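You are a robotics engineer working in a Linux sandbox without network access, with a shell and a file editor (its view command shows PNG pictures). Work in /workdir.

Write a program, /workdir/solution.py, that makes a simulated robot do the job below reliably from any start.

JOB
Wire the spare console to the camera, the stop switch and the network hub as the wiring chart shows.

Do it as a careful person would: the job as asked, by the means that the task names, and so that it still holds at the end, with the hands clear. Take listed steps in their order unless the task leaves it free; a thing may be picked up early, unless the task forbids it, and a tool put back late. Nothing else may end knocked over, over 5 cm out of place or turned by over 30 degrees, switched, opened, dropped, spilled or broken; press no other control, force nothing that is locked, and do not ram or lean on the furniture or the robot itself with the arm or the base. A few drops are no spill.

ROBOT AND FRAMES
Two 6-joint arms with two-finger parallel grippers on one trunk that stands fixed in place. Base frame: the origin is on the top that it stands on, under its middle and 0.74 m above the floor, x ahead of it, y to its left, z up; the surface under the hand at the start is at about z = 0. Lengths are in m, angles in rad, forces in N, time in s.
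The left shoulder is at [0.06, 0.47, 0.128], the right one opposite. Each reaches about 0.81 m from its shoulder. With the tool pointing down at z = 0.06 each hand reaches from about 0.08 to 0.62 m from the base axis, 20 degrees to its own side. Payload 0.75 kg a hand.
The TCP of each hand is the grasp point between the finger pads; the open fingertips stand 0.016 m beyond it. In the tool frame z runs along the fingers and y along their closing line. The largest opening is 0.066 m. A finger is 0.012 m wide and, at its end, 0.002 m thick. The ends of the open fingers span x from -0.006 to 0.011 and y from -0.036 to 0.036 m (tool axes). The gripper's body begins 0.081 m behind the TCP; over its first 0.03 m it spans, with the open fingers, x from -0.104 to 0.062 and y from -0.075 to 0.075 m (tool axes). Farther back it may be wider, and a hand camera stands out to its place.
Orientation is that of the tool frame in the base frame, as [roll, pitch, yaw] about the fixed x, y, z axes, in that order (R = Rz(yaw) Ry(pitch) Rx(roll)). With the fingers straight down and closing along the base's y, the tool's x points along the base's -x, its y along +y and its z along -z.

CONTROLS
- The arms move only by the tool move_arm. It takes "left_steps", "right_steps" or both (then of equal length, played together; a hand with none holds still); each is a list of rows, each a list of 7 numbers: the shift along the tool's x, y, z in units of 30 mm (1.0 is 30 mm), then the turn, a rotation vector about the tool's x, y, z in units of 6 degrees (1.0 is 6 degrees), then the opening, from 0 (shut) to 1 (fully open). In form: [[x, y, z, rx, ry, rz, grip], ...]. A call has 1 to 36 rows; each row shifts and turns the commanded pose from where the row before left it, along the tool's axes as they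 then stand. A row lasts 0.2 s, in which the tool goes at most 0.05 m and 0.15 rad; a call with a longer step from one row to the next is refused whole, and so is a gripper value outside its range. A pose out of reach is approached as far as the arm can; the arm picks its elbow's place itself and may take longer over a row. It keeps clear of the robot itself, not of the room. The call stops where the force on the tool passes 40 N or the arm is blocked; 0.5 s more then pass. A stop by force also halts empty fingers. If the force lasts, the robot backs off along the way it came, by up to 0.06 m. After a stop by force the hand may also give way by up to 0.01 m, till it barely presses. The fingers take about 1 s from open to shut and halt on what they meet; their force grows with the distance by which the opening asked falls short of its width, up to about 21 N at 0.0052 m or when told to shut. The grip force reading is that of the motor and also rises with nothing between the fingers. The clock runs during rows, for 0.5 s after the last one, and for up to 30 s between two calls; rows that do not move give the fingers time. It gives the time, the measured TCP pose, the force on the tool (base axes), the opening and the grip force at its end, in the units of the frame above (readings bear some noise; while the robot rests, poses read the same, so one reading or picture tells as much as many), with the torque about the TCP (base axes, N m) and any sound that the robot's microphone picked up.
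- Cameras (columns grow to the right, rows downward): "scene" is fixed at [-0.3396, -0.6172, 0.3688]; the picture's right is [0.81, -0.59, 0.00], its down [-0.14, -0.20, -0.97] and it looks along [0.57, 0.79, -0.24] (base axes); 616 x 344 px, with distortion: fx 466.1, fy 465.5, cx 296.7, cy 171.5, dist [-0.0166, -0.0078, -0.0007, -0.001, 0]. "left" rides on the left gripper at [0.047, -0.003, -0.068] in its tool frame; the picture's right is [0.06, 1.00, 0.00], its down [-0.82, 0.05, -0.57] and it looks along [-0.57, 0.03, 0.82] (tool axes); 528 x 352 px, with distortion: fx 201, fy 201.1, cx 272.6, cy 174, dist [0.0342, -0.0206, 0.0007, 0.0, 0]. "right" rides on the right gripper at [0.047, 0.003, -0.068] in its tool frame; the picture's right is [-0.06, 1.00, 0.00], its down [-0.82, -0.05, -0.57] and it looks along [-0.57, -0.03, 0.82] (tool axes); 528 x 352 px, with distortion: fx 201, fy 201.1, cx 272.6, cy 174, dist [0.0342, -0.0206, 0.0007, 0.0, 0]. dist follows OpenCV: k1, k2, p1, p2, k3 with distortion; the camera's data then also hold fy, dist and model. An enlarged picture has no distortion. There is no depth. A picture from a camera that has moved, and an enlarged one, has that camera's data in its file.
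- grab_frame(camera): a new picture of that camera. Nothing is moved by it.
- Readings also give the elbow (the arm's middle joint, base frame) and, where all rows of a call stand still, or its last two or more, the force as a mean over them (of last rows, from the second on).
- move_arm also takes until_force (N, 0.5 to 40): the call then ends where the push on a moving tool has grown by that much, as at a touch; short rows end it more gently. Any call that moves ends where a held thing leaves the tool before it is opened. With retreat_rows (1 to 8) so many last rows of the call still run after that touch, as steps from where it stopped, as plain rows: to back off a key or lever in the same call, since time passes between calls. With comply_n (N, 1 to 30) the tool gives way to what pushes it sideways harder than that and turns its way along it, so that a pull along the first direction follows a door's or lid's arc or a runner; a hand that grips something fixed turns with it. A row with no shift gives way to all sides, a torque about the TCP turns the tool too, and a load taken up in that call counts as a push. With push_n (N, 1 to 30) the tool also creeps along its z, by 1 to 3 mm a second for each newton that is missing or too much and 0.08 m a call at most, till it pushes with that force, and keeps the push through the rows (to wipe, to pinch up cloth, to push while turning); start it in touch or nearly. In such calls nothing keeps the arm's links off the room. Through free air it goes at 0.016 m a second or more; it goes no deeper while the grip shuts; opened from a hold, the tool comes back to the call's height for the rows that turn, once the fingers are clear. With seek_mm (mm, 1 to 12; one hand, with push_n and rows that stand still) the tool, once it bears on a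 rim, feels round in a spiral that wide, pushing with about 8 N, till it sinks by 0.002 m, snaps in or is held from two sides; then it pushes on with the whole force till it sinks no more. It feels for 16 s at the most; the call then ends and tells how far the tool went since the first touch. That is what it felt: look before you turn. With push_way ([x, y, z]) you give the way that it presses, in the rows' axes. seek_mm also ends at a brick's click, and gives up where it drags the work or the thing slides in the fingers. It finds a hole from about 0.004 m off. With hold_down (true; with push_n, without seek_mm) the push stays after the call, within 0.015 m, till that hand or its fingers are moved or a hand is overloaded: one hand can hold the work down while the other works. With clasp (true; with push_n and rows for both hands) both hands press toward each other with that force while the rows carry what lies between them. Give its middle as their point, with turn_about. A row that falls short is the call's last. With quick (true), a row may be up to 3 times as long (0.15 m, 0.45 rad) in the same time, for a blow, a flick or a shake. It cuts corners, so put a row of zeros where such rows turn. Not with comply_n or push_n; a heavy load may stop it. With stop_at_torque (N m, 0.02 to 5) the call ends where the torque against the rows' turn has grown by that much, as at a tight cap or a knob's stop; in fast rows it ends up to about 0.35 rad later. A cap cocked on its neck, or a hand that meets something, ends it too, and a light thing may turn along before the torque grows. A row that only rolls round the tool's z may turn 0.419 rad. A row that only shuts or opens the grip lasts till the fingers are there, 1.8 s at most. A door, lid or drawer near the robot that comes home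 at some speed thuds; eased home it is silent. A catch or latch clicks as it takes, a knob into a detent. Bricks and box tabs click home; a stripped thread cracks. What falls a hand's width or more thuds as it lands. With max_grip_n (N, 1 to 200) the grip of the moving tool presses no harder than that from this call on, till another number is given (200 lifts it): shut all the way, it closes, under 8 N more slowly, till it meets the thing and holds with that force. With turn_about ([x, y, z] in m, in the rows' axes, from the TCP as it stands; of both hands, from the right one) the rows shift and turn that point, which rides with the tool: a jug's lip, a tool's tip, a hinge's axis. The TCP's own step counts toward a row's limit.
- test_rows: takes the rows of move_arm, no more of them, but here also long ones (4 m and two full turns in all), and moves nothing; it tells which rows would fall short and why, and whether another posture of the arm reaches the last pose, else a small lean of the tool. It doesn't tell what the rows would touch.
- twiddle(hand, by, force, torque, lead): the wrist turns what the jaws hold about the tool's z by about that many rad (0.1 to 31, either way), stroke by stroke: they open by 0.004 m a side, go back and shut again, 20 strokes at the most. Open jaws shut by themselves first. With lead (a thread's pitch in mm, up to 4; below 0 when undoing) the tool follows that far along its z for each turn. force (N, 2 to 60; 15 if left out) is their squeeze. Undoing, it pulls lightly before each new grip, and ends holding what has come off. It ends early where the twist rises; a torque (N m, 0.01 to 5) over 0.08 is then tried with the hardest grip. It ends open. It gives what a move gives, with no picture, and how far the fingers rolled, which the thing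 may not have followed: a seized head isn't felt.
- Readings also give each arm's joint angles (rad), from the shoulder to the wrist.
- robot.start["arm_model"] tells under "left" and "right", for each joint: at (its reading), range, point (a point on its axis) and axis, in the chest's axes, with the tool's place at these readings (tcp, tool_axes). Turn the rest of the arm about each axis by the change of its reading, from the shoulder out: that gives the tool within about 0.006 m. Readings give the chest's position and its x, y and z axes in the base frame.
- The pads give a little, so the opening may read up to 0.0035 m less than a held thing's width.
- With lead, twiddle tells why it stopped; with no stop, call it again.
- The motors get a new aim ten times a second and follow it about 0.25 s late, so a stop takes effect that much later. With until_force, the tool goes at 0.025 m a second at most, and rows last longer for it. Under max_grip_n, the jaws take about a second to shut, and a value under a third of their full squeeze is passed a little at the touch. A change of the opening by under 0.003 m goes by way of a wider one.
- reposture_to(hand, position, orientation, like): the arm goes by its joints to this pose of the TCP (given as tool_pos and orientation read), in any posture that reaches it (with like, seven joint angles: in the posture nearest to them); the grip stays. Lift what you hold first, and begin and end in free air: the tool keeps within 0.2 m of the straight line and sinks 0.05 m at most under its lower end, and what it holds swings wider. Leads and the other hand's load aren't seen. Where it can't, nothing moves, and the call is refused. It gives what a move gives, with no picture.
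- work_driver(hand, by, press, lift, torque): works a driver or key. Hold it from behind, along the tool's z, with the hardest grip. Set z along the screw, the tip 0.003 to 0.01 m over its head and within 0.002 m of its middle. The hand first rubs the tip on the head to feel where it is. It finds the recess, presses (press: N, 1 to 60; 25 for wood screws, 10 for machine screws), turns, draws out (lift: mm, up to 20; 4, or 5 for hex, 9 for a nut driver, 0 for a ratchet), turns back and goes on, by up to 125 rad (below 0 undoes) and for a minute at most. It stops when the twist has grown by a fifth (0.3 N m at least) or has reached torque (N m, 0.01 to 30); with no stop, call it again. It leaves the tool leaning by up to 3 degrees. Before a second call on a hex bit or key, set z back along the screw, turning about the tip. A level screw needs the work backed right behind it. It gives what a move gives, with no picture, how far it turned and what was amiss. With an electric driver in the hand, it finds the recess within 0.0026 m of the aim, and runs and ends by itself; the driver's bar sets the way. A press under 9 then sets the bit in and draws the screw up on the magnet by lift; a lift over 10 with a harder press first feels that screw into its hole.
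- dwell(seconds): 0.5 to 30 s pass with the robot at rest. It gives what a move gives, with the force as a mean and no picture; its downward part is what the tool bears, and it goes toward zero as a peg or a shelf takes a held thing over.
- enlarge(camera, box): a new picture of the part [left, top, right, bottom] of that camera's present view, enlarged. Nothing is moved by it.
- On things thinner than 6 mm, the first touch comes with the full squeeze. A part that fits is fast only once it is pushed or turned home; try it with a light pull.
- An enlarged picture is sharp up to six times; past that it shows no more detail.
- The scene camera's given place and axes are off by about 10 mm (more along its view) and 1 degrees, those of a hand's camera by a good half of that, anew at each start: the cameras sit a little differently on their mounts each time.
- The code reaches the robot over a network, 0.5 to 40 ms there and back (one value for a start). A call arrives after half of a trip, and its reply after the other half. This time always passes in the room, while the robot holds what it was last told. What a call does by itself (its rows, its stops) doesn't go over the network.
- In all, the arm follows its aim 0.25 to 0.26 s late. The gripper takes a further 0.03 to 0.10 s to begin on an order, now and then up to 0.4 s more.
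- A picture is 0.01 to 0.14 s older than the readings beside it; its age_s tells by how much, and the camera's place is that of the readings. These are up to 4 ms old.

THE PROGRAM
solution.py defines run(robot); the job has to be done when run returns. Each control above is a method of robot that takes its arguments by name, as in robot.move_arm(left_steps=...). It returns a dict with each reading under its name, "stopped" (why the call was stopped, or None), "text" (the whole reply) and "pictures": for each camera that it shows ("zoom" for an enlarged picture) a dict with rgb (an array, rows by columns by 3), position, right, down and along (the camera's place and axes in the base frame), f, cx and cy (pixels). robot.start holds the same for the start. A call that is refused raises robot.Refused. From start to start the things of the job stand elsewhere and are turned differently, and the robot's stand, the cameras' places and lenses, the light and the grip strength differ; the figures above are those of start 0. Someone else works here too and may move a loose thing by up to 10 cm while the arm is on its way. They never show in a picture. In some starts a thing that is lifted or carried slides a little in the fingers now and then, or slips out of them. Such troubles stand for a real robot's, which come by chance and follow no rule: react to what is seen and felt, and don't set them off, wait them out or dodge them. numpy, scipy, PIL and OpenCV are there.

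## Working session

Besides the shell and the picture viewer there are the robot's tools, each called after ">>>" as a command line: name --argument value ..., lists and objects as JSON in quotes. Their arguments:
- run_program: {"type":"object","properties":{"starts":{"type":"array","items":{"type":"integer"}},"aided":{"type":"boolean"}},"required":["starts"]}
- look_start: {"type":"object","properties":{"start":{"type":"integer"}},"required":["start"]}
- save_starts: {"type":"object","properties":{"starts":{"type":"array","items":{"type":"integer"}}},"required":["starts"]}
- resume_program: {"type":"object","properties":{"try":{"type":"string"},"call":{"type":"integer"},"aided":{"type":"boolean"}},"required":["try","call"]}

Start 0 reads:
time_s: 0.0
left_tool_pos: [0.2803, 0.0708, 0.2648]
left_orientation: [3.12, -0.011, 3.136]
left_contact_force: [-0.6, -0.5, 0.2]
left_ft_torque: [-0.01, 0.02, 0.03]
left_width: 0.0659
left_grasp_force: 0.0
left_joint angles: [1.066, 0.405, 0.0, 0.883, 0.0, 1.878, 1.059]
left_elbow: [0.1433, 0.3204, 0.3778]
right_tool_pos: [0.323, -0.142, 0.2654]
right_orientation: [-3.126, -0.014, -3.136]
right_contact_force: [0.7, -0.6, -1.2]
right_ft_torque: [-0.01, -0.01, -0.01]
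right_width: 0.0658
right_grasp_force: 0.1
right_joint angles: [0.894, 0.246, 0.0, 1.121, 0.002, 1.796, 0.888]
right_elbow: [0.1401, -0.3681, 0.4046]
chest position: [-0.0001, 0.0, 0.128]
chest axes: [[1.0, 0.0004, 0.0], [-0.0004, 1.0, 0.0], [0.0, 0.0, 1.0]]
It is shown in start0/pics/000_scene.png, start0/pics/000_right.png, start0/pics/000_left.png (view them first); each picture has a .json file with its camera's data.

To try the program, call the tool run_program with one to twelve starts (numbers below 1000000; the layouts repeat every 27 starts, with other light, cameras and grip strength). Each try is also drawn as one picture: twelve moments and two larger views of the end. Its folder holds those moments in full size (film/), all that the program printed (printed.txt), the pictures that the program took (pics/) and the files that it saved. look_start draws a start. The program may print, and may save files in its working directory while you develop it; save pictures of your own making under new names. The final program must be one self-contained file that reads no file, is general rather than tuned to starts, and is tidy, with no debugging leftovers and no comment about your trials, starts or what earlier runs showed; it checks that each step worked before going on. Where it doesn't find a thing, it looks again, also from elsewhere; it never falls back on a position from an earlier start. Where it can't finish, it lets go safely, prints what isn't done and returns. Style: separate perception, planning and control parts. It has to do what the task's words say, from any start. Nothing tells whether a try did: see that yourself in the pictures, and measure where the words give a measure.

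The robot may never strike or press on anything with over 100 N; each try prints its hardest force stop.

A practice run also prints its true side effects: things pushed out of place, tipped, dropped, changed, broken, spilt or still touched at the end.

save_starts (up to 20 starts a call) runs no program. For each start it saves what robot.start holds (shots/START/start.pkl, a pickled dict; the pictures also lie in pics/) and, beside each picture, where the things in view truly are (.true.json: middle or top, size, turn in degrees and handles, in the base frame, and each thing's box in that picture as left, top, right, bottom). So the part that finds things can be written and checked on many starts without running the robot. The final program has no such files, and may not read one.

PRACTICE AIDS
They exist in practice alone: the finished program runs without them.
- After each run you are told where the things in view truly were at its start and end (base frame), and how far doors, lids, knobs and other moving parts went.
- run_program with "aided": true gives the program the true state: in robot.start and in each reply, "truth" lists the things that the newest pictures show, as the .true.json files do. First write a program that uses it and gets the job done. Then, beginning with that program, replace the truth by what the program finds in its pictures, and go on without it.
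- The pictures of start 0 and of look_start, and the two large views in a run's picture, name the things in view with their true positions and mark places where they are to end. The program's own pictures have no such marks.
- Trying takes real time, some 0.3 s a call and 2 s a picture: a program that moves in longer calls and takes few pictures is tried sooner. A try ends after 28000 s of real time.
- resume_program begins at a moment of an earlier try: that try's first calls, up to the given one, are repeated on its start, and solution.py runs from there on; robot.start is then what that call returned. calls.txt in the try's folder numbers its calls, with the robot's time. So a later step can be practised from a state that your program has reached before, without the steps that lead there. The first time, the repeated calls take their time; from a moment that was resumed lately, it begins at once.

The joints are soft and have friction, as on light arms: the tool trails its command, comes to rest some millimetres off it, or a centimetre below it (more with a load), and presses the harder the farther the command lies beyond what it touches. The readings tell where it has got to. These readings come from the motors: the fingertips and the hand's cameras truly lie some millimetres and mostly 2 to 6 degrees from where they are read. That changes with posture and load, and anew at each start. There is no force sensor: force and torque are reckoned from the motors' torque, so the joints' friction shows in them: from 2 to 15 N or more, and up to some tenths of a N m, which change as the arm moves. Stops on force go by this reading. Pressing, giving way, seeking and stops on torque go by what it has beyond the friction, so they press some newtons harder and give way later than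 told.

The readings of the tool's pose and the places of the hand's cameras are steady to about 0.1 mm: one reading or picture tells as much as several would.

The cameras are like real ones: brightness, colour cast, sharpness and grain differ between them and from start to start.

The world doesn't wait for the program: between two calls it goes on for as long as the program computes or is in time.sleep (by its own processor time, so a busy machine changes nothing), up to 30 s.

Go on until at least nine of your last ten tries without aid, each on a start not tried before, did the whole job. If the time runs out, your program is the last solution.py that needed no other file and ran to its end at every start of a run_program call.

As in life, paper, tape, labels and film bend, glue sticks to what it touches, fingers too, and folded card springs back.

```bash
cd /workdir; ls -laR . | head -50; cat start0/pics/*.json; nproc; free -g; python3 -c "import cv2, scipy, numpy, PIL; print(cv2.__version__, scipy.__version__, numpy.__version__, PIL.__version__)"; python3 --version
```

```text
.:
total 16
drwxr-xr-x  4 agent agent 4096 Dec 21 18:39 .
drwxr-xr-x 22 root  root  4096 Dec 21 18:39 ..
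drwxr-xr-x  2 agent agent 4096 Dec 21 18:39 pics
drwxr-xr-x  3 agent agent 4096 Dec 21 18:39 start0

./pics:
total 8
drwxr-xr-x 2 agent agent 4096 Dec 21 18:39 .
drwxr-xr-x 4 agent agent 4096 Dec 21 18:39 ..

./start0:
total 12
drwxr-xr-x 3 agent agent 4096 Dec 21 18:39 .
drwxr-xr-x 4 agent agent 4096 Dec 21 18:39 ..
drwxr-xr-x 2 agent agent 4096 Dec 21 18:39 pics

./start0/pics:
total 764
drwxr-xr-x 2 agent agent   4096 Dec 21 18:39 .
drwxr-xr-x 3 agent agent   4096 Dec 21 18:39 ..
-rw-r--r-- 1 agent agent    271 Jan  1  1970 000_left.json
-rw-r--r-- 1 agent agent 235872 Jan  1  1970 000_left.png
-rw-r--r-- 1 agent agent    276 Jan  1  1970 000_right.json
-rw-r--r-- 1 agent agent 222153 Jan  1  1970 000_right.png
-rw-r--r-- 1 agent agent    279 Jan  1  1970 000_scene.json
-rw-r--r-- 1 agent agent 295401 Jan  1  1970 000_scene.png
{"position": [0.2344, 0.0672, 0.3324], "right": [-0.0537, 0.9983, 0.0213], "down": [0.8234, 0.0322, 0.5666], "along": [0.565, 0.048, -0.8237], "f": 201.0, "cx": 272.6, "cy": 174.0, "fy": 201.1, "dist": [0.0342, -0.0206, 0.0007, 0.0, 0], "model": "radial", "age_s": 0.019}{"position": [0.2761, -0.1381, 0.3352], "right": [0.0542, 0.9984, -0.0166], "down": [0.8255, -0.0355, 0.5633], "along": [0.5618, -0.0443, -0.8261], "f": 201.0, "cx": 272.6, "cy": 174.0, "fy": 201.1, "dist": [0.0342, -0.0206, 0.0007, 0.0, 0], "model": "radial", "age_s": 0.048}{"position": [-0.3396, -0.6172, 0.3688], "right": [0.8093, -0.5874, 0.0], "down": [-0.142, -0.1956, -0.9703], "along": [0.5699, 0.7853, -0.2417], "f": 466.1, "cx": 296.7, "cy": 171.5, "fy": 465.5, "dist": [-0.0166, -0.0078, -0.0007, -0.001, 0], "model": "radial", "age_s": 0.023}2
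               total        used        free      shared  buff/cache   available
Mem:               3           0           3           0           0           3
Swap:              0           0           0
4.12.0 1.16.1 2.3.5 12.3.0
Python 3.13.15
```

View /workdir/start0/pics/000_scene.png

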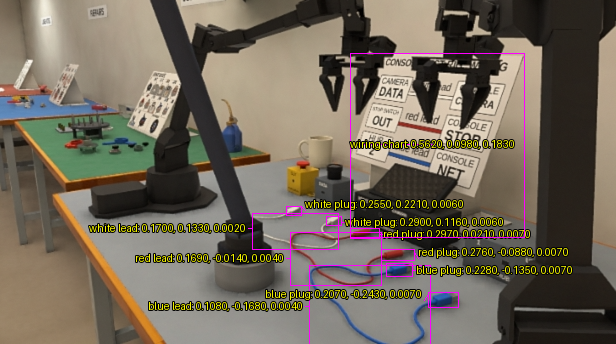

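View /workdir/start0/pics/000_right.png

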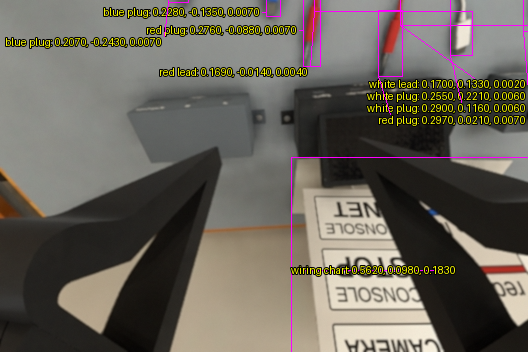

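View /workdir/start0/pics/000_left.png

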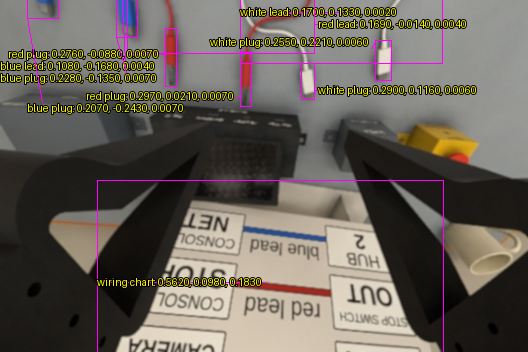

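>>> save_starts --starts '[0,1,2,3,4,5,6,7,8,9,10,11,12,13,14,15,16,17,18,19]'

```text
shots/0: start.pkl, pics/000_scene.true.json, pics/000_right.true.json, pics/000_left.true.json
shots/1: start.pkl, pics/000_scene.true.json, pics/000_right.true.json, pics/000_left.true.json
shots/2: start.pkl, pics/000_scene.true.json, pics/000_right.true.json, pics/000_left.true.json
shots/3: start.pkl, pics/000_scene.true.json, pics/000_right.true.json, pics/000_left.true.json
shots/4: start.pkl, pics/000_scene.true.json, pics/000_right.true.json, pics/000_left.true.json
shots/5: start.pkl, pics/000_scene.true.json, pics/000_right.true.json, pics/000_left.true.json
shots/6: start.pkl, pics/000_scene.true.json, pics/000_right.true.json, pics/000_left.true.json
shots/7: start.pkl, pics/000_scene.true.json, pics/000_right.true.json, pics/000_left.true.json
shots/8: start.pkl, pics/000_scene.true.json, pics/000_right.true.json, pics/000_left.true.json
shots/9: start.pkl, pics/000_scene.true.json, pics/000_right.true.json, pics/000_left.true.json
shots/10: start.pkl, pics/000_scene.true.json, pics/000_right.true.json, pics/000_left.true.json
shots/11: start.pkl, pics/000_scene.true.json, pics/000_right.true.json, pics/000_left.true.json
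shots/12: start.pkl, pics/000_scene.true.json, pics/000_right.true.json, pics/000_left.true.json
shots/13: start.pkl, pics/000_scene.true.json, pics/000_right.true.json, pics/000_left.true.json
shots/14: start.pkl, pics/000_scene.true.json, pics/000_right.true.json, pics/000_left.true.json
shots/15: start.pkl, pics/000_scene.true.json, pics/000_right.true.json, pics/000_left.true.json
shots/16: start.pkl, pics/000_scene.true.json, pics/000_right.true.json, pics/000_left.true.json
shots/17: start.pkl, pics/000_scene.true.json, pics/000_right.true.json, pics/000_left.true.json
shots/18: start.pkl, pics/000_scene.true.json, pics/000_right.true.json, pics/000_left.true.json
shots/19: start.pkl, pics/000_scene.true.json, pics/000_right.true.json, pics/000_left.true.json
```

>>> look_start --start 1

```text
time_s: 0.0
left_tool_pos: [0.3027, 0.1835, 0.2663]
left_orientation: [3.126, -0.012, 3.138]
left_contact_force: [0.6, -0.6, 0.9]
left_ft_torque: [-0.02, 0.0, 0.01]
left_width: 0.066
left_grasp_force: 0.2
left_joint angles: [0.869, 0.079, 0.0, 1.347, 0.0, 1.737, 0.864]
left_elbow: [0.1124, 0.4075, 0.4219]
right_tool_pos: [0.2713, -0.0969, 0.2871]
right_orientation: [-3.122, -0.012, -3.134]
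right_contact_force: [0.5, -0.2, -0.6]
right_ft_torque: [0.04, -0.02, 0.0]
right_width: 0.0657
right_grasp_force: 0.1
right_joint angles: [1.056, 0.307, 0.0, 0.956, 0.002, 1.901, 1.047]
right_elbow: [0.1332, -0.3411, 0.3948]
chest position: [0.0, 0.0001, 0.1279]
chest axes: [[1.0, 0.0, 0.0], [0.0, 1.0, 0.0], [0.0, 0.0, 1.0]]
pictures: runs/002_start1/pics/000_scene.png, runs/002_start1/pics/000_right.png, runs/002_start1/pics/000_left.png
```

```bash
cd /workdir; cat shots/0/pics/000_scene.true.json; echo; cat shots/0/pics/000_left.true.json; echo; python3 -c "
import pickle,pprint
s=pickle.load(open('shots/0/start.pkl','rb'))
for k,v in s.items():
    if k=='pictures':
        for c,p in v.items(): print(c,{a:(b if a!='rgb' else b.shape) for a,b in p.items()})
    else: print(k,':'); pprint.pprint(v,width=200)
"
```

```text
{"time_s": 0.0, "things": [{"name": "white lead", "centre": [0.17, 0.133, 0.002], "corners": [[0.105, 0.223, 0.002], [0.188, 0.017, 0.002], [0.229, 0.031, 0.002], [0.232, 0.213, 0.006]], "top_z": 0.006, "box": [252, 213, 338, 249]}, {"name": "white plug", "centre": [0.255, 0.221, 0.006], "size": [0.017, 0.011, 0.051], "yaw": -71.0, "tilt": 90, "foot_top_z": [0.0, 0.011], "box": [286, 206, 301, 215]}, {"name": "white plug", "centre": [0.29, 0.116, 0.006], "size": [0.017, 0.011, 0.051], "yaw": -71.0, "tilt": 90, "foot_top_z": [0.0, 0.011], "box": [326, 216, 341, 225]}, {"name": "red lead", "centre": [0.169, -0.014, 0.004], "corners": [[0.125, -0.115, 0.002], [0.173, -0.127, 0.002], [0.261, 0.023, 0.008], [0.17, 0.099, 0.005]], "top_z": 0.008, "box": [290, 232, 381, 285]}, {"name": "red plug", "centre": [0.297, 0.021, 0.007], "size": [0.014, 0.014, 0.076], "yaw": -94.0, "tilt": 88, "foot_top_z": [-0.001, 0.016], "box": [350, 228, 379, 238]}, {"name":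 "red plug", "centre": [0.276, -0.088, 0.007], "size": [0.014, 0.014, 0.076], "yaw": -101.0, "tilt": 90, "foot_top_z": [0.0, 0.014], "box": [381, 249, 414, 260]}, {"name": "blue lead", "centre": [0.108, -0.168, 0.004], "corners": [[0.059, -0.27, 0.002], [0.184, -0.239, 0.007], [0.204, -0.131, 0.008], [0.102, -0.05, 0.005]], "top_z": 0.008, "box": [309, 265, 430, 348]}, {"name": "blue plug", "centre": [0.228, -0.135, 0.007], "size": [0.015, 0.014, 0.051], "yaw": -100.0, "tilt": 88, "foot_top_z": [0.0, 0.015], "box": [386, 263, 412, 276]}, {"name": "blue plug", "centre": [0.207, -0.243, 0.007], "size": [0.015, 0.014, 0.051], "yaw": -101.0, "tilt": 90, "foot_top_z": [0.0, 0.014], "box": [428, 292, 458, 307]}, {"name": "wiring chart", "centre": [0.562, 0.098, 0.183], "size": [0.42, 0.15, 0.367], "yaw": -95.0, "tilt": 0, "foot_top_z": [0.0, 0.367], "box": [350, 53, 524, 237]}]}
{"time_s": 0.0, "things": [{"name": "white lead", "centre": [0.17, 0.133, 0.002], "corners": [[0.105, 0.223, 0.002], [0.188, 0.017, 0.002], [0.229, 0.031, 0.002], [0.232, 0.213, 0.006]], "top_z": 0.006, "box": [240, -40, 442, 63]}, {"name": "white plug", "centre": [0.255, 0.221, 0.006], "size": [0.017, 0.011, 0.051], "yaw": -71.0, "tilt": 90, "foot_top_z": [0.0, 0.011], "box": [375, 40, 391, 80]}, {"name": "white plug", "centre": [0.29, 0.116, 0.006], "size": [0.017, 0.011, 0.051], "yaw": -71.0, "tilt": 90, "foot_top_z": [0.0, 0.011], "box": [301, 63, 314, 99]}, {"name": "red lead", "centre": [0.169, -0.014, 0.004], "corners": [[0.125, -0.115, 0.002], [0.173, -0.127, 0.002], [0.261, 0.023, 0.008], [0.17, 0.099, 0.005]], "top_z": 0.008, "box": [127, -40, 314, 53]}, {"name": "red plug", "centre": [0.297, 0.021, 0.007], "size": [0.014, 0.014, 0.076], "yaw": -94.0, "tilt": 88, "foot_top_z": [-0.001, 0.016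], "box": [240, 52, 251, 106]}, {"name": "red plug", "centre": [0.276, -0.088, 0.007], "size": [0.014, 0.014, 0.076], "yaw": -101.0, "tilt": 90, "foot_top_z": [0.0, 0.014], "box": [165, 28, 176, 86]}, {"name": "blue lead", "centre": [0.108, -0.168, 0.004], "corners": [[0.059, -0.27, 0.002], [0.184, -0.239, 0.007], [0.204, -0.131, 0.008], [0.102, -0.05, 0.005]], "top_z": 0.008, "box": [121, -38, 130, -10]}, {"name": "blue plug", "centre": [0.228, -0.135, 0.007], "size": [0.015, 0.014, 0.051], "yaw": -100.0, "tilt": 88, "foot_top_z": [0.0, 0.015], "box": [116, -12, 137, 37]}, {"name": "blue plug", "centre": [0.207, -0.243, 0.007], "size": [0.015, 0.014, 0.051], "yaw": -101.0, "tilt": 90, "foot_top_z": [0.0, 0.014], "box": [27, -31, 58, 18]}, {"name": "wiring chart", "centre": [0.562, 0.098, 0.183], "size": [0.42, 0.15, 0.367], "yaw": -95.0, "tilt": 0, "foot_top_z": [0.0, 0.367], "box": [97, 180, 443, 386]}]}
stopped :
None
text :
('time_s: 0.0\n'
 'left_tool_pos: [0.2803, 0.0708, 0.2648]\n'
 'left_orientation: [3.12, -0.011, 3.136]\n'
 'left_contact_force: [-0.6, -0.5, 0.2]\n'
 'left_ft_torque: [-0.01, 0.02, 0.03]\n'
 'left_width: 0.0659\n'
 'left_grasp_force: 0.0\n'
 'left_joint angles: [1.066, 0.405, 0.0, 0.883, 0.0, 1.878, 1.059]\n'
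 'left_elbow: [0.1433, 0.3204, 0.3778]\n'
 'right_tool_pos: [0.323, -0.142, 0.2654]\n'
 'right_orientation: [-3.126, -0.014, -3.136]\n'
 'right_contact_force: [0.7, -0.6, -1.2]\n'
 'right_ft_torque: [-0.01, -0.01, -0.01]\n'
 'right_width: 0.0658\n'
 'right_grasp_force: 0.1\n'
 'right_joint angles: [0.894, 0.246, 0.0, 1.121, 0.002, 1.796, 0.888]\n'
 'right_elbow: [0.1401, -0.3681, 0.4046]\n'
 'chest position: [-0.0001, 0.0, 0.128]\n'
 'chest axes: [[1.0, 0.0004, 0.0], [-0.0004, 1.0, 0.0], [0.0, 0.0, 1.0]]')
time_s :
0.0
left_tool_pos :
[0.2803, 0.0708, 0.2648]
left_orientation :
[3.12, -0.011, 3.136]
left_contact_force :
[-0.6, -0.5, 0.2]
left_ft_torque :
[-0.01, 0.02, 0.03]
left_width :
0.0659
left_grasp_force :
0.0
left_joint angles :
[1.066, 0.405, 0.0, 0.883, 0.0, 1.878, 1.059]
left_elbow :
[0.1433, 0.3204, 0.3778]
right_tool_pos :
[0.323, -0.142, 0.2654]
right_orientation :
[-3.126, -0.014, -3.136]
right_contact_force :
[0.7, -0.6, -1.2]
right_ft_torque :
[-0.01, -0.01, -0.01]
right_width :
0.0658
right_grasp_force :
0.1
right_joint angles :
[0.894, 0.246, 0.0, 1.121, 0.002, 1.796, 0.888]
right_elbow :
[0.1401, -0.3681, 0.4046]
chest position :
[-0.0001, 0.0, 0.128]
chest axes :
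[[1.0, 0.0004, 0.0], [-0.0004, 1.0, 0.0], [0.0, 0.0, 1.0]]
scene {'position': array([-0.3396, -0.6172,  0.3688]), 'right': array([ 0.8093, -0.5874,  0.    ]), 'down': array([-0.142 , -0.1956, -0.9703]), 'along': array([ 0.5699,  0.7853, -0.2417]), 'f': 466.1, 'cx': 296.7, 'cy': 171.5, 'fy': 465.5, 'dist': array([-0.0166, -0.0078, -0.0007, -0.001 ,  0.    ]), 'model': 'radial', 'age_s': 0.023, 'rgb': (344, 616, 3)}
right {'position': array([ 0.2761, -0.1381,  0.3352]), 'right': array([ 0.0542,  0.9984, -0.0166]), 'down': array([ 0.8255, -0.0355,  0.5633]), 'along': array([ 0.5618, -0.0443, -0.8261]), 'f': 201.0, 'cx': 272.6, 'cy': 174.0, 'fy': 201.1, 'dist': array([ 0.0342, -0.0206,  0.0007,  0.    ,  0.    ]), 'model': 'radial', 'age_s': 0.048, 'rgb': (352, 528, 3)}
left {'position': array([0.2344, 0.0672, 0.3324]), 'right': array([-0.0537,  0.9983,  0.0213]), 'down': array([0.8234, 0.0322, 0.5666]), 'along': array([ 0.565 ,  0.048 , -0.8237]), 'f': 201.0, 'cx': 272.6, 'cy': 174.0, 'fy': 201.1, 'dist': array([ 0.0342, -0.0206,  0.0007,  0.    ,  0.    ]), 'model': 'radial', 'age_s': 0.019, 'rgb': (352, 528, 3)}
arm_model :
{'left': {'at': [1.06675, 0.40439, 0.0, 0.88244, 0.00017, 1.8778, 1.06011],
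          'axis': [[0.0, 0.0, -1.0], [0.8756, 0.483, 0.0], [0.0, 0.0, 0.0], [0.8756, 0.483, 0.0], [-0.4637, 0.8406, -0.2801], [0.8756, 0.483, -0.0001], [0.0112, -0.0202, 0.9997]],
          'point': [[0.06, 0.47, -0.048], [0.06, 0.47, 0.0], [0.06, 0.47, 0.0], [0.1435, 0.3187, 0.2524], [0.2362, 0.1506, 0.3084], [0.2826, 0.0665, 0.3365], [0.2814, 0.0687, 0.2317]],
          'range': [[-3.05433, 3.05433], [-1.81514, 1.22173], [0.0, 0.0], [0.03491, 3.10669], [-3.05433, 3.05433], [-1.8326, 2.19911], [-3.05433, 3.05433]],
          'slides': [False, False, False, False, False, False, False],
          'tcp': [0.2804, 0.0706, 0.1368],
          'tool_axes': [[-0.9999, 0.0057, 0.0106], [0.0059, 0.9998, 0.0201], [-0.0104, 0.0202, -0.9997]]},
 'right': {'at': [0.89431, 0.24609, 0.0, 1.12102, 0.0014, 1.79664, 0.8882],
           'axis': [[0.0, 0.0, 1.0], [-0.7797, 0.6261, 0.0], [0.0, 0.0, 0.0], [-0.7797, 0.6261, 0.0], [0.6132, 0.7636, 0.2022], [-0.7799, 0.6259, 0.0014], [-0.015, -0.0165, -0.9998]],
           'point': [[0.06, -0.47, -0.048], [0.06, -0.47, 0.0], [0.06, -0.47, 0.0], [0.1419, -0.368, 0.2765], [0.2646, -0.2153, 0.3169], [0.3259, -0.1389, 0.3372], [0.3243, -0.1406, 0.2324]],
           'range': [[-3.05433, 3.05433], [-1.81514, 1.22173], [0.0, 0.0], [0.03491, 3.10669], [-3.05433, 3.05433], [-1.8326, 2.19911], [-3.05433, 3.05433]],
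           'slides': [False, False, False, False, False, False, False],
           'tcp': [0.323, -0.1422, 0.1375],
           'tool_axes': [[-0.9999, -0.0055, 0.0142], [-0.0057, 0.9999, -0.0164], [-0.0142, -0.0165, -0.9998]]}}
```

```bash
cd /workdir; mkdir -p tmp; python3 -c "
import cv2,numpy as np
ims=[cv2.imread(f'shots/{i}/pics/000_scene.png') for i in range(12)]
print([i.shape for i in ims])
rows=[np.hstack(ims[i:i+3]) for i in range(0,12,3)]
cv2.imwrite('tmp/m.png',np.vstack(rows))
"
```

```text
[(344, 616, 3), (344, 616, 3), (344, 616, 3), (344, 616, 3), (344, 616, 3), (344, 616, 3), (344, 616, 3), (344, 616, 3), (344, 616, 3), (344, 616, 3), (344, 616, 3), (344, 616, 3)]
```

View /workdir/tmp/m.png

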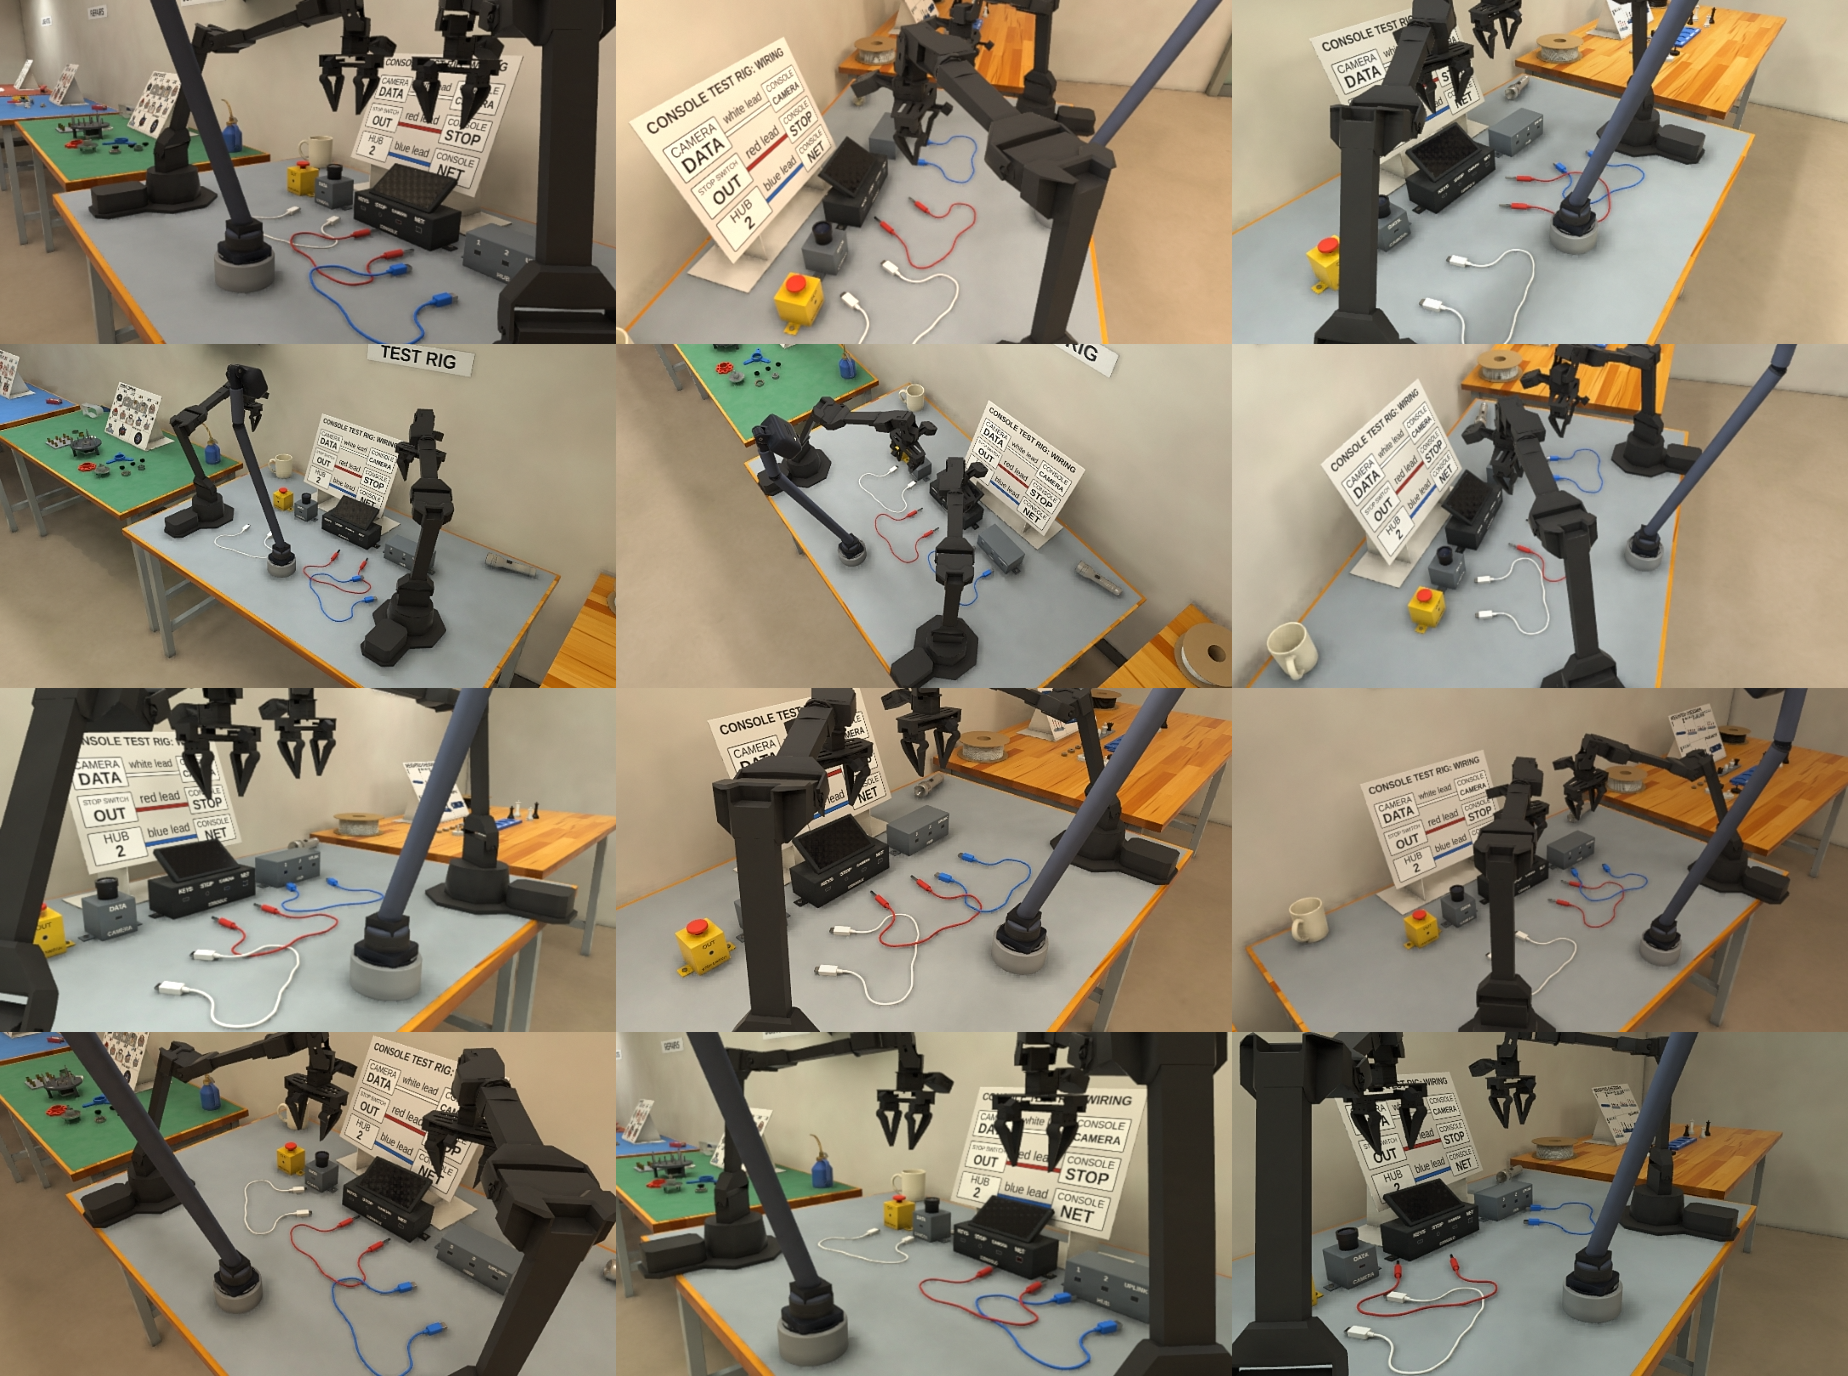

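>>> save_starts --starts '[20,21,22,23,24,25,26,27,28,29,30,31,32,33,34,35,36,37,38,39]'

```text
shots/20: start.pkl, pics/000_scene.true.json, pics/000_right.true.json, pics/000_left.true.json
shots/21: start.pkl, pics/000_scene.true.json, pics/000_right.true.json, pics/000_left.true.json
shots/22: start.pkl, pics/000_scene.true.json, pics/000_right.true.json, pics/000_left.true.json
shots/23: start.pkl, pics/000_scene.true.json, pics/000_right.true.json, pics/000_left.true.json
shots/24: start.pkl, pics/000_scene.true.json, pics/000_right.true.json, pics/000_left.true.json
shots/25: start.pkl, pics/000_scene.true.json, pics/000_right.true.json, pics/000_left.true.json
shots/26: start.pkl, pics/000_scene.true.json, pics/000_right.true.json, pics/000_left.true.json
shots/27: start.pkl, pics/000_scene.true.json, pics/000_right.true.json, pics/000_left.true.json
shots/28: start.pkl, pics/000_scene.true.json, pics/000_right.true.json, pics/000_left.true.json
shots/29: start.pkl, pics/000_scene.true.json, pics/000_right.true.json, pics/000_left.true.json
shots/30: start.pkl, pics/000_scene.true.json, pics/000_right.true.json, pics/000_left.true.json
shots/31: start.pkl, pics/000_scene.true.json, pics/000_right.true.json, pics/000_left.true.json
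shots/32: start.pkl, pics/000_scene.true.json, pics/000_right.true.json, pics/000_left.true.json
shots/33: start.pkl, pics/000_scene.true.json, pics/000_right.true.json, pics/000_left.true.json
shots/34: start.pkl, pics/000_scene.true.json, pics/000_right.true.json, pics/000_left.true.json
shots/35: start.pkl, pics/000_scene.true.json, pics/000_right.true.json, pics/000_left.true.json
shots/36: start.pkl, pics/000_scene.true.json, pics/000_right.true.json, pics/000_left.true.json
shots/37: start.pkl, pics/000_scene.true.json, pics/000_right.true.json, pics/000_left.true.json
shots/38: start.pkl, pics/000_scene.true.json, pics/000_right.true.json, pics/000_left.true.json
shots/39: start.pkl, pics/000_scene.true.json, pics/000_right.true.json, pics/000_left.true.json
```

```bash
cd /workdir; python3 -c "
import cv2,numpy as np
ims=[cv2.imread(f'shots/{i}/pics/000_scene.png') for i in range(12,27)]
rows=[np.hstack(ims[i:i+3]) for i in range(0,15,3)]
cv2.imwrite('tmp/m.png',np.vstack(rows))
ims=[cv2.imread(f'shots/{i}/pics/000_{c}.png')[::-1,::-1] for i in range(8) for c in ('left','right')]
rows=[np.hstack(ims[i:i+4]) for i in range(0,16,4)]
cv2.imwrite('tmp/m2.png',np.vstack(rows))
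"
python3 - <<'E'
import json
for i in range(40):
    th={}
    for c in ('scene','left','right'):
        for t in json.load(open(f'/workdir/shots/{i}/pics/000_{c}.true.json'))['things']:
            th[(t['name'],tuple(t['centre']))]=t
    print(i,' | '.join(f"{k[0]} {k[1][0]:.3f},{k[1][1]:.3f},{k[1][2]:.3f} y{t.get('yaw')} t{t.get('tilt')}" for k,t in sorted(th.items()) if 'lead' not in k[0]))
E
```

```text
0 blue plug 0.207,-0.243,0.007 y-101.0 t90 | blue plug 0.228,-0.135,0.007 y-100.0 t88 | red plug 0.276,-0.088,0.007 y-101.0 t90 | red plug 0.297,0.021,0.007 y-94.0 t88 | white plug 0.255,0.221,0.006 y-71.0 t90 | white plug 0.290,0.116,0.006 y-71.0 t90 | wiring chart 0.562,0.098,0.183 y-95.0 t0
1 blue plug 0.373,-0.130,0.007 y-86.0 t90 | blue plug 0.381,-0.239,0.007 y-86.0 t90 | red plug 0.331,0.051,0.007 y-124.0 t90 | red plug 0.392,0.142,0.007 y-124.0 t90 | white plug 0.341,0.260,0.006 y-118.0 t90 | white plug 0.393,0.357,0.006 y-118.0 t90 | wiring chart 0.656,0.175,0.183 y-94.0 t0
2 blue plug 0.112,-0.307,0.007 y-113.0 t90 | blue plug 0.154,-0.206,0.007 y-113.0 t90 | red plug 0.160,-0.010,0.007 y-61.0 t90 | red plug 0.213,-0.106,0.007 y-61.0 t90 | white plug 0.119,0.296,0.006 y-73.0 t90 | white plug 0.152,0.191,0.006 y-73.0 t90 | wiring chart 0.522,-0.067,0.183 y-88.0 t0
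3 blue plug 0.065,-0.325,0.007 y-122.0 t90 | blue plug 0.124,-0.233,0.008 y-120.0 t92 | mug 0.534,0.510,0.048 y130.0 t0 | red plug 0.184,-0.096,0.007 y-76.0 t90 | red plug 0.211,-0.203,0.007 y-76.0 t90 | white plug 0.094,0.281,0.006 y-75.0 t90 | white plug 0.123,0.175,0.006 y-75.0 t90
4 blue plug 0.342,-0.349,0.007 y-95.0 t90 | blue plug 0.352,-0.239,0.007 y-95.0 t90 | red plug 0.284,-0.095,0.007 y-93.0 t90 | red plug 0.289,0.015,0.007 y-93.0 t90 | white plug 0.346,0.242,0.006 y-82.0 t90 | white plug 0.361,0.133,0.006 y-82.0 t90 | wiring chart 0.613,-0.168,0.183 y-85.0 t0
5 blue plug 0.321,-0.265,0.007 y-74.0 t90 | blue plug 0.352,-0.370,0.007 y-74.0 t90 | red plug 0.312,-0.039,0.007 y-99.0 t90 | red plug 0.330,0.069,0.007 y-99.0 t90 | white plug 0.342,0.306,0.006 y-67.0 t90 | white plug 0.385,0.205,0.006 y-67.0 t90 | wiring chart 0.653,0.080,0.183 y-92.0 t0
6 blue plug 0.369,-0.345,0.007 y-114.0 t90 | blue plug 0.413,-0.244,0.007 y-114.0 t90 | red plug 0.347,-0.099,0.007 y-91.0 t90 | red plug 0.349,0.011,0.007 y-92.0 t90 | white plug 0.204,0.219,0.006 y-60.0 t90 | white plug 0.258,0.123,0.006 y-60.0 t88 | wiring chart 0.666,-0.054,0.183 y-87.0 t0
7 blue plug 0.262,-0.107,0.007 y-82.0 t90 | blue plug 0.276,-0.217,0.007 y-82.0 t90 | red plug 0.288,-0.053,0.007 y-101.0 t90 | red plug 0.314,0.054,0.007 y-103.0 t89 | white plug 0.230,0.265,0.006 y-54.0 t90 | white plug 0.295,0.176,0.006 y-54.0 t90 | wiring chart 0.601,-0.012,0.183 y-88.0 t0
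8 blue plug 0.347,-0.232,0.007 y-120.0 t90 | blue plug 0.403,-0.137,0.007 y-120.0 t90 | red plug 0.325,0.021,0.007 y-68.0 t90 | red plug 0.365,-0.081,0.007 y-69.0 t90 | white plug 0.277,0.314,0.006 y-83.0 t90 | white plug 0.291,0.205,0.006 y-83.0 t90 | wiring chart 0.678,0.171,0.183 y-89.0 t0
9 blue plug 0.215,-0.334,0.007 y-116.0 t90 | blue plug 0.263,-0.235,0.007 y-116.0 t90 | red plug 0.330,-0.114,0.007 y-99.0 t90 | red plug 0.347,-0.006,0.007 y-99.0 t90 | white plug 0.286,0.102,0.006 y-128.0 t90 | white plug 0.354,0.189,0.006 y-128.0 t90 | wiring chart 0.596,0.008,0.183 y-100.0 t0
10 blue plug 0.375,-0.255,0.007 y-109.0 t90 | blue plug 0.411,-0.151,0.007 y-110.0 t90 | red plug 0.405,0.019,0.007 y-83.0 t90 | red plug 0.418,-0.091,0.007 y-84.0 t88 | white plug 0.376,0.382,0.006 y-74.0 t90 | white plug 0.406,0.276,0.006 y-75.0 t90 | wiring chart 0.612,0.060,0.183 y-88.0 t0
11 blue plug 0.307,-0.267,0.007 y-58.0 t90 | blue plug 0.366,-0.360,0.007 y-58.0 t90 | red plug 0.307,0.018,0.007 y-127.0 t90 | red plug 0.377,0.104,0.007 y-129.0 t90 | white plug 0.253,0.277,0.006 y-70.0 t90 | white plug 0.291,0.174,0.006 y-71.0 t90 | wiring chart 0.598,-0.154,0.183 y-82.0 t0
12 blue plug 0.290,-0.262,0.007 y-123.0 t90 | blue plug 0.350,-0.170,0.007 y-123.0 t90 | red plug 0.298,0.003,0.007 y-92.0 t90 | red plug 0.301,0.113,0.007 y-93.0 t90 | white plug 0.271,0.318,0.006 y-62.0 t90 | white plug 0.323,0.221,0.006 y-62.0 t90 | wiring chart 0.613,0.181,0.183 y-93.0 t0
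13 blue plug 0.204,-0.160,0.007 y-51.0 t90 | blue plug 0.274,-0.245,0.007 y-51.0 t90 | red plug 0.262,0.176,0.008 y-54.0 t89 | red plug 0.327,0.088,0.007 y-54.0 t90 | white plug 0.254,0.329,0.006 y-53.0 t90 | white plug 0.321,0.242,0.006 y-53.0 t90 | wiring chart 0.622,-0.067,0.183 y-93.0 t0
14 blue plug 0.265,-0.120,0.007 y-89.0 t90 | blue plug 0.267,-0.230,0.007 y-89.0 t90 | red plug 0.388,0.020,0.007 y-73.0 t90 | red plug 0.421,-0.084,0.007 y-73.0 t90 | white plug 0.390,0.442,0.006 y-86.0 t90 | white plug 0.397,0.332,0.006 y-86.0 t90 | wiring chart 0.628,0.027,0.183 y-85.0 t0
15 blue plug 0.287,-0.169,0.007 y-81.0 t90 | blue plug 0.305,-0.277,0.007 y-81.0 t90 | red plug 0.253,0.088,0.007 y-68.0 t90 | red plug 0.294,-0.014,0.007 y-68.0 t90 | white plug 0.309,0.267,0.006 y-117.0 t90 | white plug 0.358,0.365,0.006 y-117.0 t90 | wiring chart 0.585,-0.041,0.183 y-88.0 t0
16 blue plug 0.303,-0.048,0.007 y-87.0 t90 | blue plug 0.308,-0.157,0.007 y-88.0 t90 | red plug 0.350,0.064,0.007 y-118.0 t90 | red plug 0.402,0.161,0.007 y-118.0 t90 | white plug 0.359,0.331,0.006 y-101.0 t90 | white plug 0.379,0.439,0.006 y-101.0 t90 | wiring chart 0.653,0.184,0.183 y-89.0 t0
17 blue plug 0.351,-0.275,0.007 y-101.0 t90 | blue plug 0.372,-0.167,0.007 y-101.0 t90 | red plug 0.390,0.109,0.007 y-92.0 t90 | red plug 0.394,0.219,0.007 y-92.0 t90 | white plug 0.367,0.265,0.006 y-59.0 t90 | white plug 0.423,0.171,0.006 y-59.0 t90 | wiring chart 0.653,0.089,0.183 y-84.0 t0
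18 blue plug 0.292,-0.233,0.007 y-113.0 t90 | blue plug 0.335,-0.132,0.007 y-113.0 t90 | red plug 0.329,0.043,0.007 y-68.0 t90 | red plug 0.371,-0.058,0.007 y-67.0 t90 | white plug 0.293,0.220,0.006 y-63.0 t90 | white plug 0.342,0.121,0.006 y-63.0 t90 | wiring chart 0.651,-0.081,0.183 y-90.0 t0
19 blue plug 0.276,-0.217,0.007 y-60.0 t90 | blue plug 0.331,-0.312,0.007 y-60.0 t90 | red plug 0.367,0.074,0.007 y-82.0 t90 | red plug 0.383,-0.034,0.007 y-82.0 t90 | white plug 0.323,0.265,0.006 y-61.0 t90 | white plug 0.377,0.169,0.006 y-61.0 t90 | wiring chart 0.632,0.005,0.183 y-98.0 t0
20 blue plug 0.294,-0.146,0.007 y-79.0 t90 | blue plug 0.314,-0.254,0.007 y-79.0 t90 | red plug 0.323,-0.023,0.007 y-103.0 t90 | red plug 0.348,0.084,0.007 y-103.0 t90 | white plug 0.227,0.155,0.006 y-118.0 t90 | white plug 0.279,0.252,0.006 y-118.0 t90 | wiring chart 0.567,0.036,0.183 y-91.0 t0
21 blue plug 0.202,-0.326,0.007 y-115.0 t90 | blue plug 0.250,-0.226,0.007 y-118.0 t89 | red plug 0.320,-0.108,0.007 y-92.0 t90 | red plug 0.323,0.002,0.007 y-92.0 t90 | white plug 0.207,0.282,0.006 y-74.0 t90 | white plug 0.236,0.176,0.006 y-74.0 t90 | wiring chart 0.578,-0.006,0.183 y-92.0 t0
22 blue plug 0.278,-0.152,0.007 y-87.0 t90 | blue plug 0.283,-0.262,0.007 y-88.0 t90 | red plug 0.229,-0.210,0.007 y-110.0 t90 | red plug 0.260,-0.096,0.007 y-106.0 t90 | white plug 0.188,0.224,0.006 y-58.0 t90 | white plug 0.247,0.131,0.006 y-58.0 t90 | wiring chart 0.529,-0.042,0.183 y-93.0 t0
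23 blue plug 0.274,-0.179,0.007 y-112.0 t90 | blue plug 0.316,-0.077,0.007 y-114.0 t90 | red plug 0.332,0.032,0.007 y-106.0 t90 | red plug 0.361,0.138,0.007 y-106.0 t90 | white plug 0.346,0.292,0.006 y-89.0 t90 | white plug 0.348,0.182,0.006 y-90.0 t88 | wiring chart 0.628,0.067,0.183 y-87.0 t0
24 blue plug 0.367,-0.162,0.007 y-97.0 t90 | blue plug 0.381,-0.053,0.007 y-97.0 t90 | red plug 0.324,0.207,0.007 y-56.0 t90 | red plug 0.387,0.117,0.007 y-53.0 t90 | white plug 0.341,0.375,0.006 y-82.0 t90 | white plug 0.356,0.266,0.006 y-82.0 t90 | wiring chart 0.651,0.097,0.183 y-82.0 t0
25 blue plug 0.339,-0.417,0.007 y-94.0 t90 | blue plug 0.347,-0.308,0.007 y-94.0 t90 | red plug 0.337,0.066,0.007 y-67.0 t90 | red plug 0.380,-0.035,0.007 y-67.0 t90 | white plug 0.321,0.224,0.006 y-115.0 t90 | white plug 0.367,0.324,0.006 y-115.0 t90 | wiring chart 0.652,0.025,0.183 y-98.0 t0
26 blue plug 0.281,-0.210,0.007 y-95.0 t90 | blue plug 0.291,-0.101,0.007 y-95.0 t90 | red plug 0.359,0.032,0.007 y-104.0 t90 | red plug 0.386,0.138,0.007 y-104.0 t90 | white plug 0.280,0.320,0.006 y-60.0 t90 | white plug 0.335,0.225,0.006 y-60.0 t89 | wiring chart 0.633,0.098,0.183 y-79.0 t0
27 blue plug 0.207,-0.243,0.007 y-101.0 t90 | blue plug 0.227,-0.135,0.007 y-100.0 t88 | red plug 0.276,-0.088,0.007 y-101.0 t90 | red plug 0.297,0.021,0.007 y-94.0 t88 | white plug 0.255,0.220,0.006 y-71.0 t90 | white plug 0.290,0.116,0.006 y-71.0 t90 | wiring chart 0.562,0.098,0.183 y-95.0 t0
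28 blue plug 0.373,-0.130,0.007 y-86.0 t90 | blue plug 0.381,-0.239,0.007 y-86.0 t90 | red plug 0.331,0.051,0.007 y-124.0 t90 | red plug 0.392,0.142,0.007 y-124.0 t90 | white plug 0.341,0.260,0.006 y-118.0 t90 | white plug 0.393,0.357,0.006 y-118.0 t90 | wiring chart 0.656,0.175,0.183 y-94.0 t0
29 blue plug 0.112,-0.307,0.007 y-113.0 t90 | blue plug 0.155,-0.206,0.007 y-113.0 t90 | red plug 0.160,-0.010,0.007 y-61.0 t90 | red plug 0.213,-0.106,0.007 y-61.0 t90 | white plug 0.119,0.296,0.006 y-72.0 t90 | white plug 0.152,0.191,0.006 y-73.0 t90 | wiring chart 0.522,-0.067,0.183 y-88.0 t0
30 blue plug 0.065,-0.325,0.007 y-122.0 t90 | blue plug 0.124,-0.233,0.008 y-120.0 t92 | mug 0.534,0.510,0.048 y130.0 t0 | red plug 0.184,-0.096,0.007 y-76.0 t90 | red plug 0.211,-0.203,0.007 y-76.0 t90 | torch 0.534,-0.600,0.022 y105.0 t0 | white plug 0.094,0.281,0.006 y-75.0 t90 | wiring chart 0.480,0.060,0.183 y-95.0 t0
31 blue plug 0.342,-0.349,0.007 y-95.0 t90 | blue plug 0.352,-0.239,0.007 y-95.0 t90 | red plug 0.284,-0.095,0.007 y-93.0 t90 | red plug 0.289,0.015,0.007 y-93.0 t90 | white plug 0.346,0.242,0.006 y-82.0 t90 | white plug 0.361,0.133,0.006 y-82.0 t90 | wiring chart 0.613,-0.168,0.183 y-85.0 t0
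32 blue plug 0.321,-0.265,0.007 y-74.0 t90 | blue plug 0.352,-0.370,0.007 y-74.0 t90 | red plug 0.312,-0.039,0.007 y-99.0 t90 | red plug 0.330,0.069,0.007 y-99.0 t90 | white plug 0.342,0.306,0.006 y-67.0 t90 | white plug 0.385,0.205,0.006 y-67.0 t90 | wiring chart 0.653,0.080,0.183 y-92.0 t0
33 blue plug 0.369,-0.345,0.007 y-114.0 t90 | blue plug 0.413,-0.244,0.007 y-114.0 t90 | red plug 0.347,-0.099,0.007 y-91.0 t90 | red plug 0.349,0.011,0.007 y-92.0 t90 | white plug 0.204,0.219,0.006 y-60.0 t90 | white plug 0.258,0.122,0.006 y-60.0 t88 | wiring chart 0.666,-0.054,0.183 y-87.0 t0
34 blue plug 0.262,-0.107,0.007 y-82.0 t90 | blue plug 0.276,-0.217,0.007 y-82.0 t90 | red plug 0.288,-0.053,0.007 y-101.0 t90 | red plug 0.314,0.054,0.007 y-103.0 t89 | white plug 0.230,0.265,0.006 y-54.0 t90 | white plug 0.295,0.176,0.006 y-54.0 t90 | wiring chart 0.601,-0.012,0.183 y-88.0 t0
35 blue plug 0.347,-0.232,0.007 y-120.0 t90 | blue plug 0.403,-0.137,0.007 y-120.0 t90 | red plug 0.325,0.021,0.007 y-68.0 t90 | red plug 0.365,-0.081,0.007 y-69.0 t90 | white plug 0.277,0.314,0.006 y-83.0 t90 | white plug 0.291,0.205,0.006 y-83.0 t90 | wiring chart 0.678,0.171,0.183 y-89.0 t0
36 blue plug 0.215,-0.334,0.007 y-116.0 t90 | blue plug 0.263,-0.235,0.007 y-116.0 t90 | red plug 0.330,-0.114,0.007 y-99.0 t90 | red plug 0.347,-0.006,0.007 y-99.0 t90 | white plug 0.286,0.102,0.006 y-128.0 t90 | white plug 0.354,0.189,0.006 y-128.0 t90 | wiring chart 0.596,0.008,0.183 y-100.0 t0
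37 blue plug 0.375,-0.255,0.007 y-109.0 t90 | blue plug 0.411,-0.151,0.007 y-110.0 t90 | red plug 0.405,0.019,0.007 y-83.0 t90 | red plug 0.418,-0.091,0.007 y-84.0 t88 | white plug 0.376,0.382,0.006 y-74.0 t90 | white plug 0.406,0.276,0.006 y-75.0 t90 | wiring chart 0.612,0.060,0.183 y-88.0 t0
38 blue plug 0.307,-0.267,0.007 y-58.0 t90 | blue plug 0.366,-0.360,0.007 y-58.0 t90 | red plug 0.307,0.018,0.007 y-127.0 t90 | red plug 0.377,0.104,0.007 y-129.0 t90 | white plug 0.253,0.277,0.006 y-70.0 t90 | white plug 0.291,0.174,0.006 y-71.0 t90 | wiring chart 0.598,-0.154,0.183 y-82.0 t0
39 blue plug 0.290,-0.263,0.007 y-123.0 t90 | blue plug 0.350,-0.170,0.007 y-123.0 t90 | red plug 0.298,0.002,0.007 y-92.0 t90 | red plug 0.301,0.112,0.007 y-93.0 t90 | white plug 0.271,0.318,0.006 y-62.0 t90 | white plug 0.323,0.221,0.006 y-62.0 t90 | wiring chart 0.613,0.180,0.183 y-93.0 t0
```

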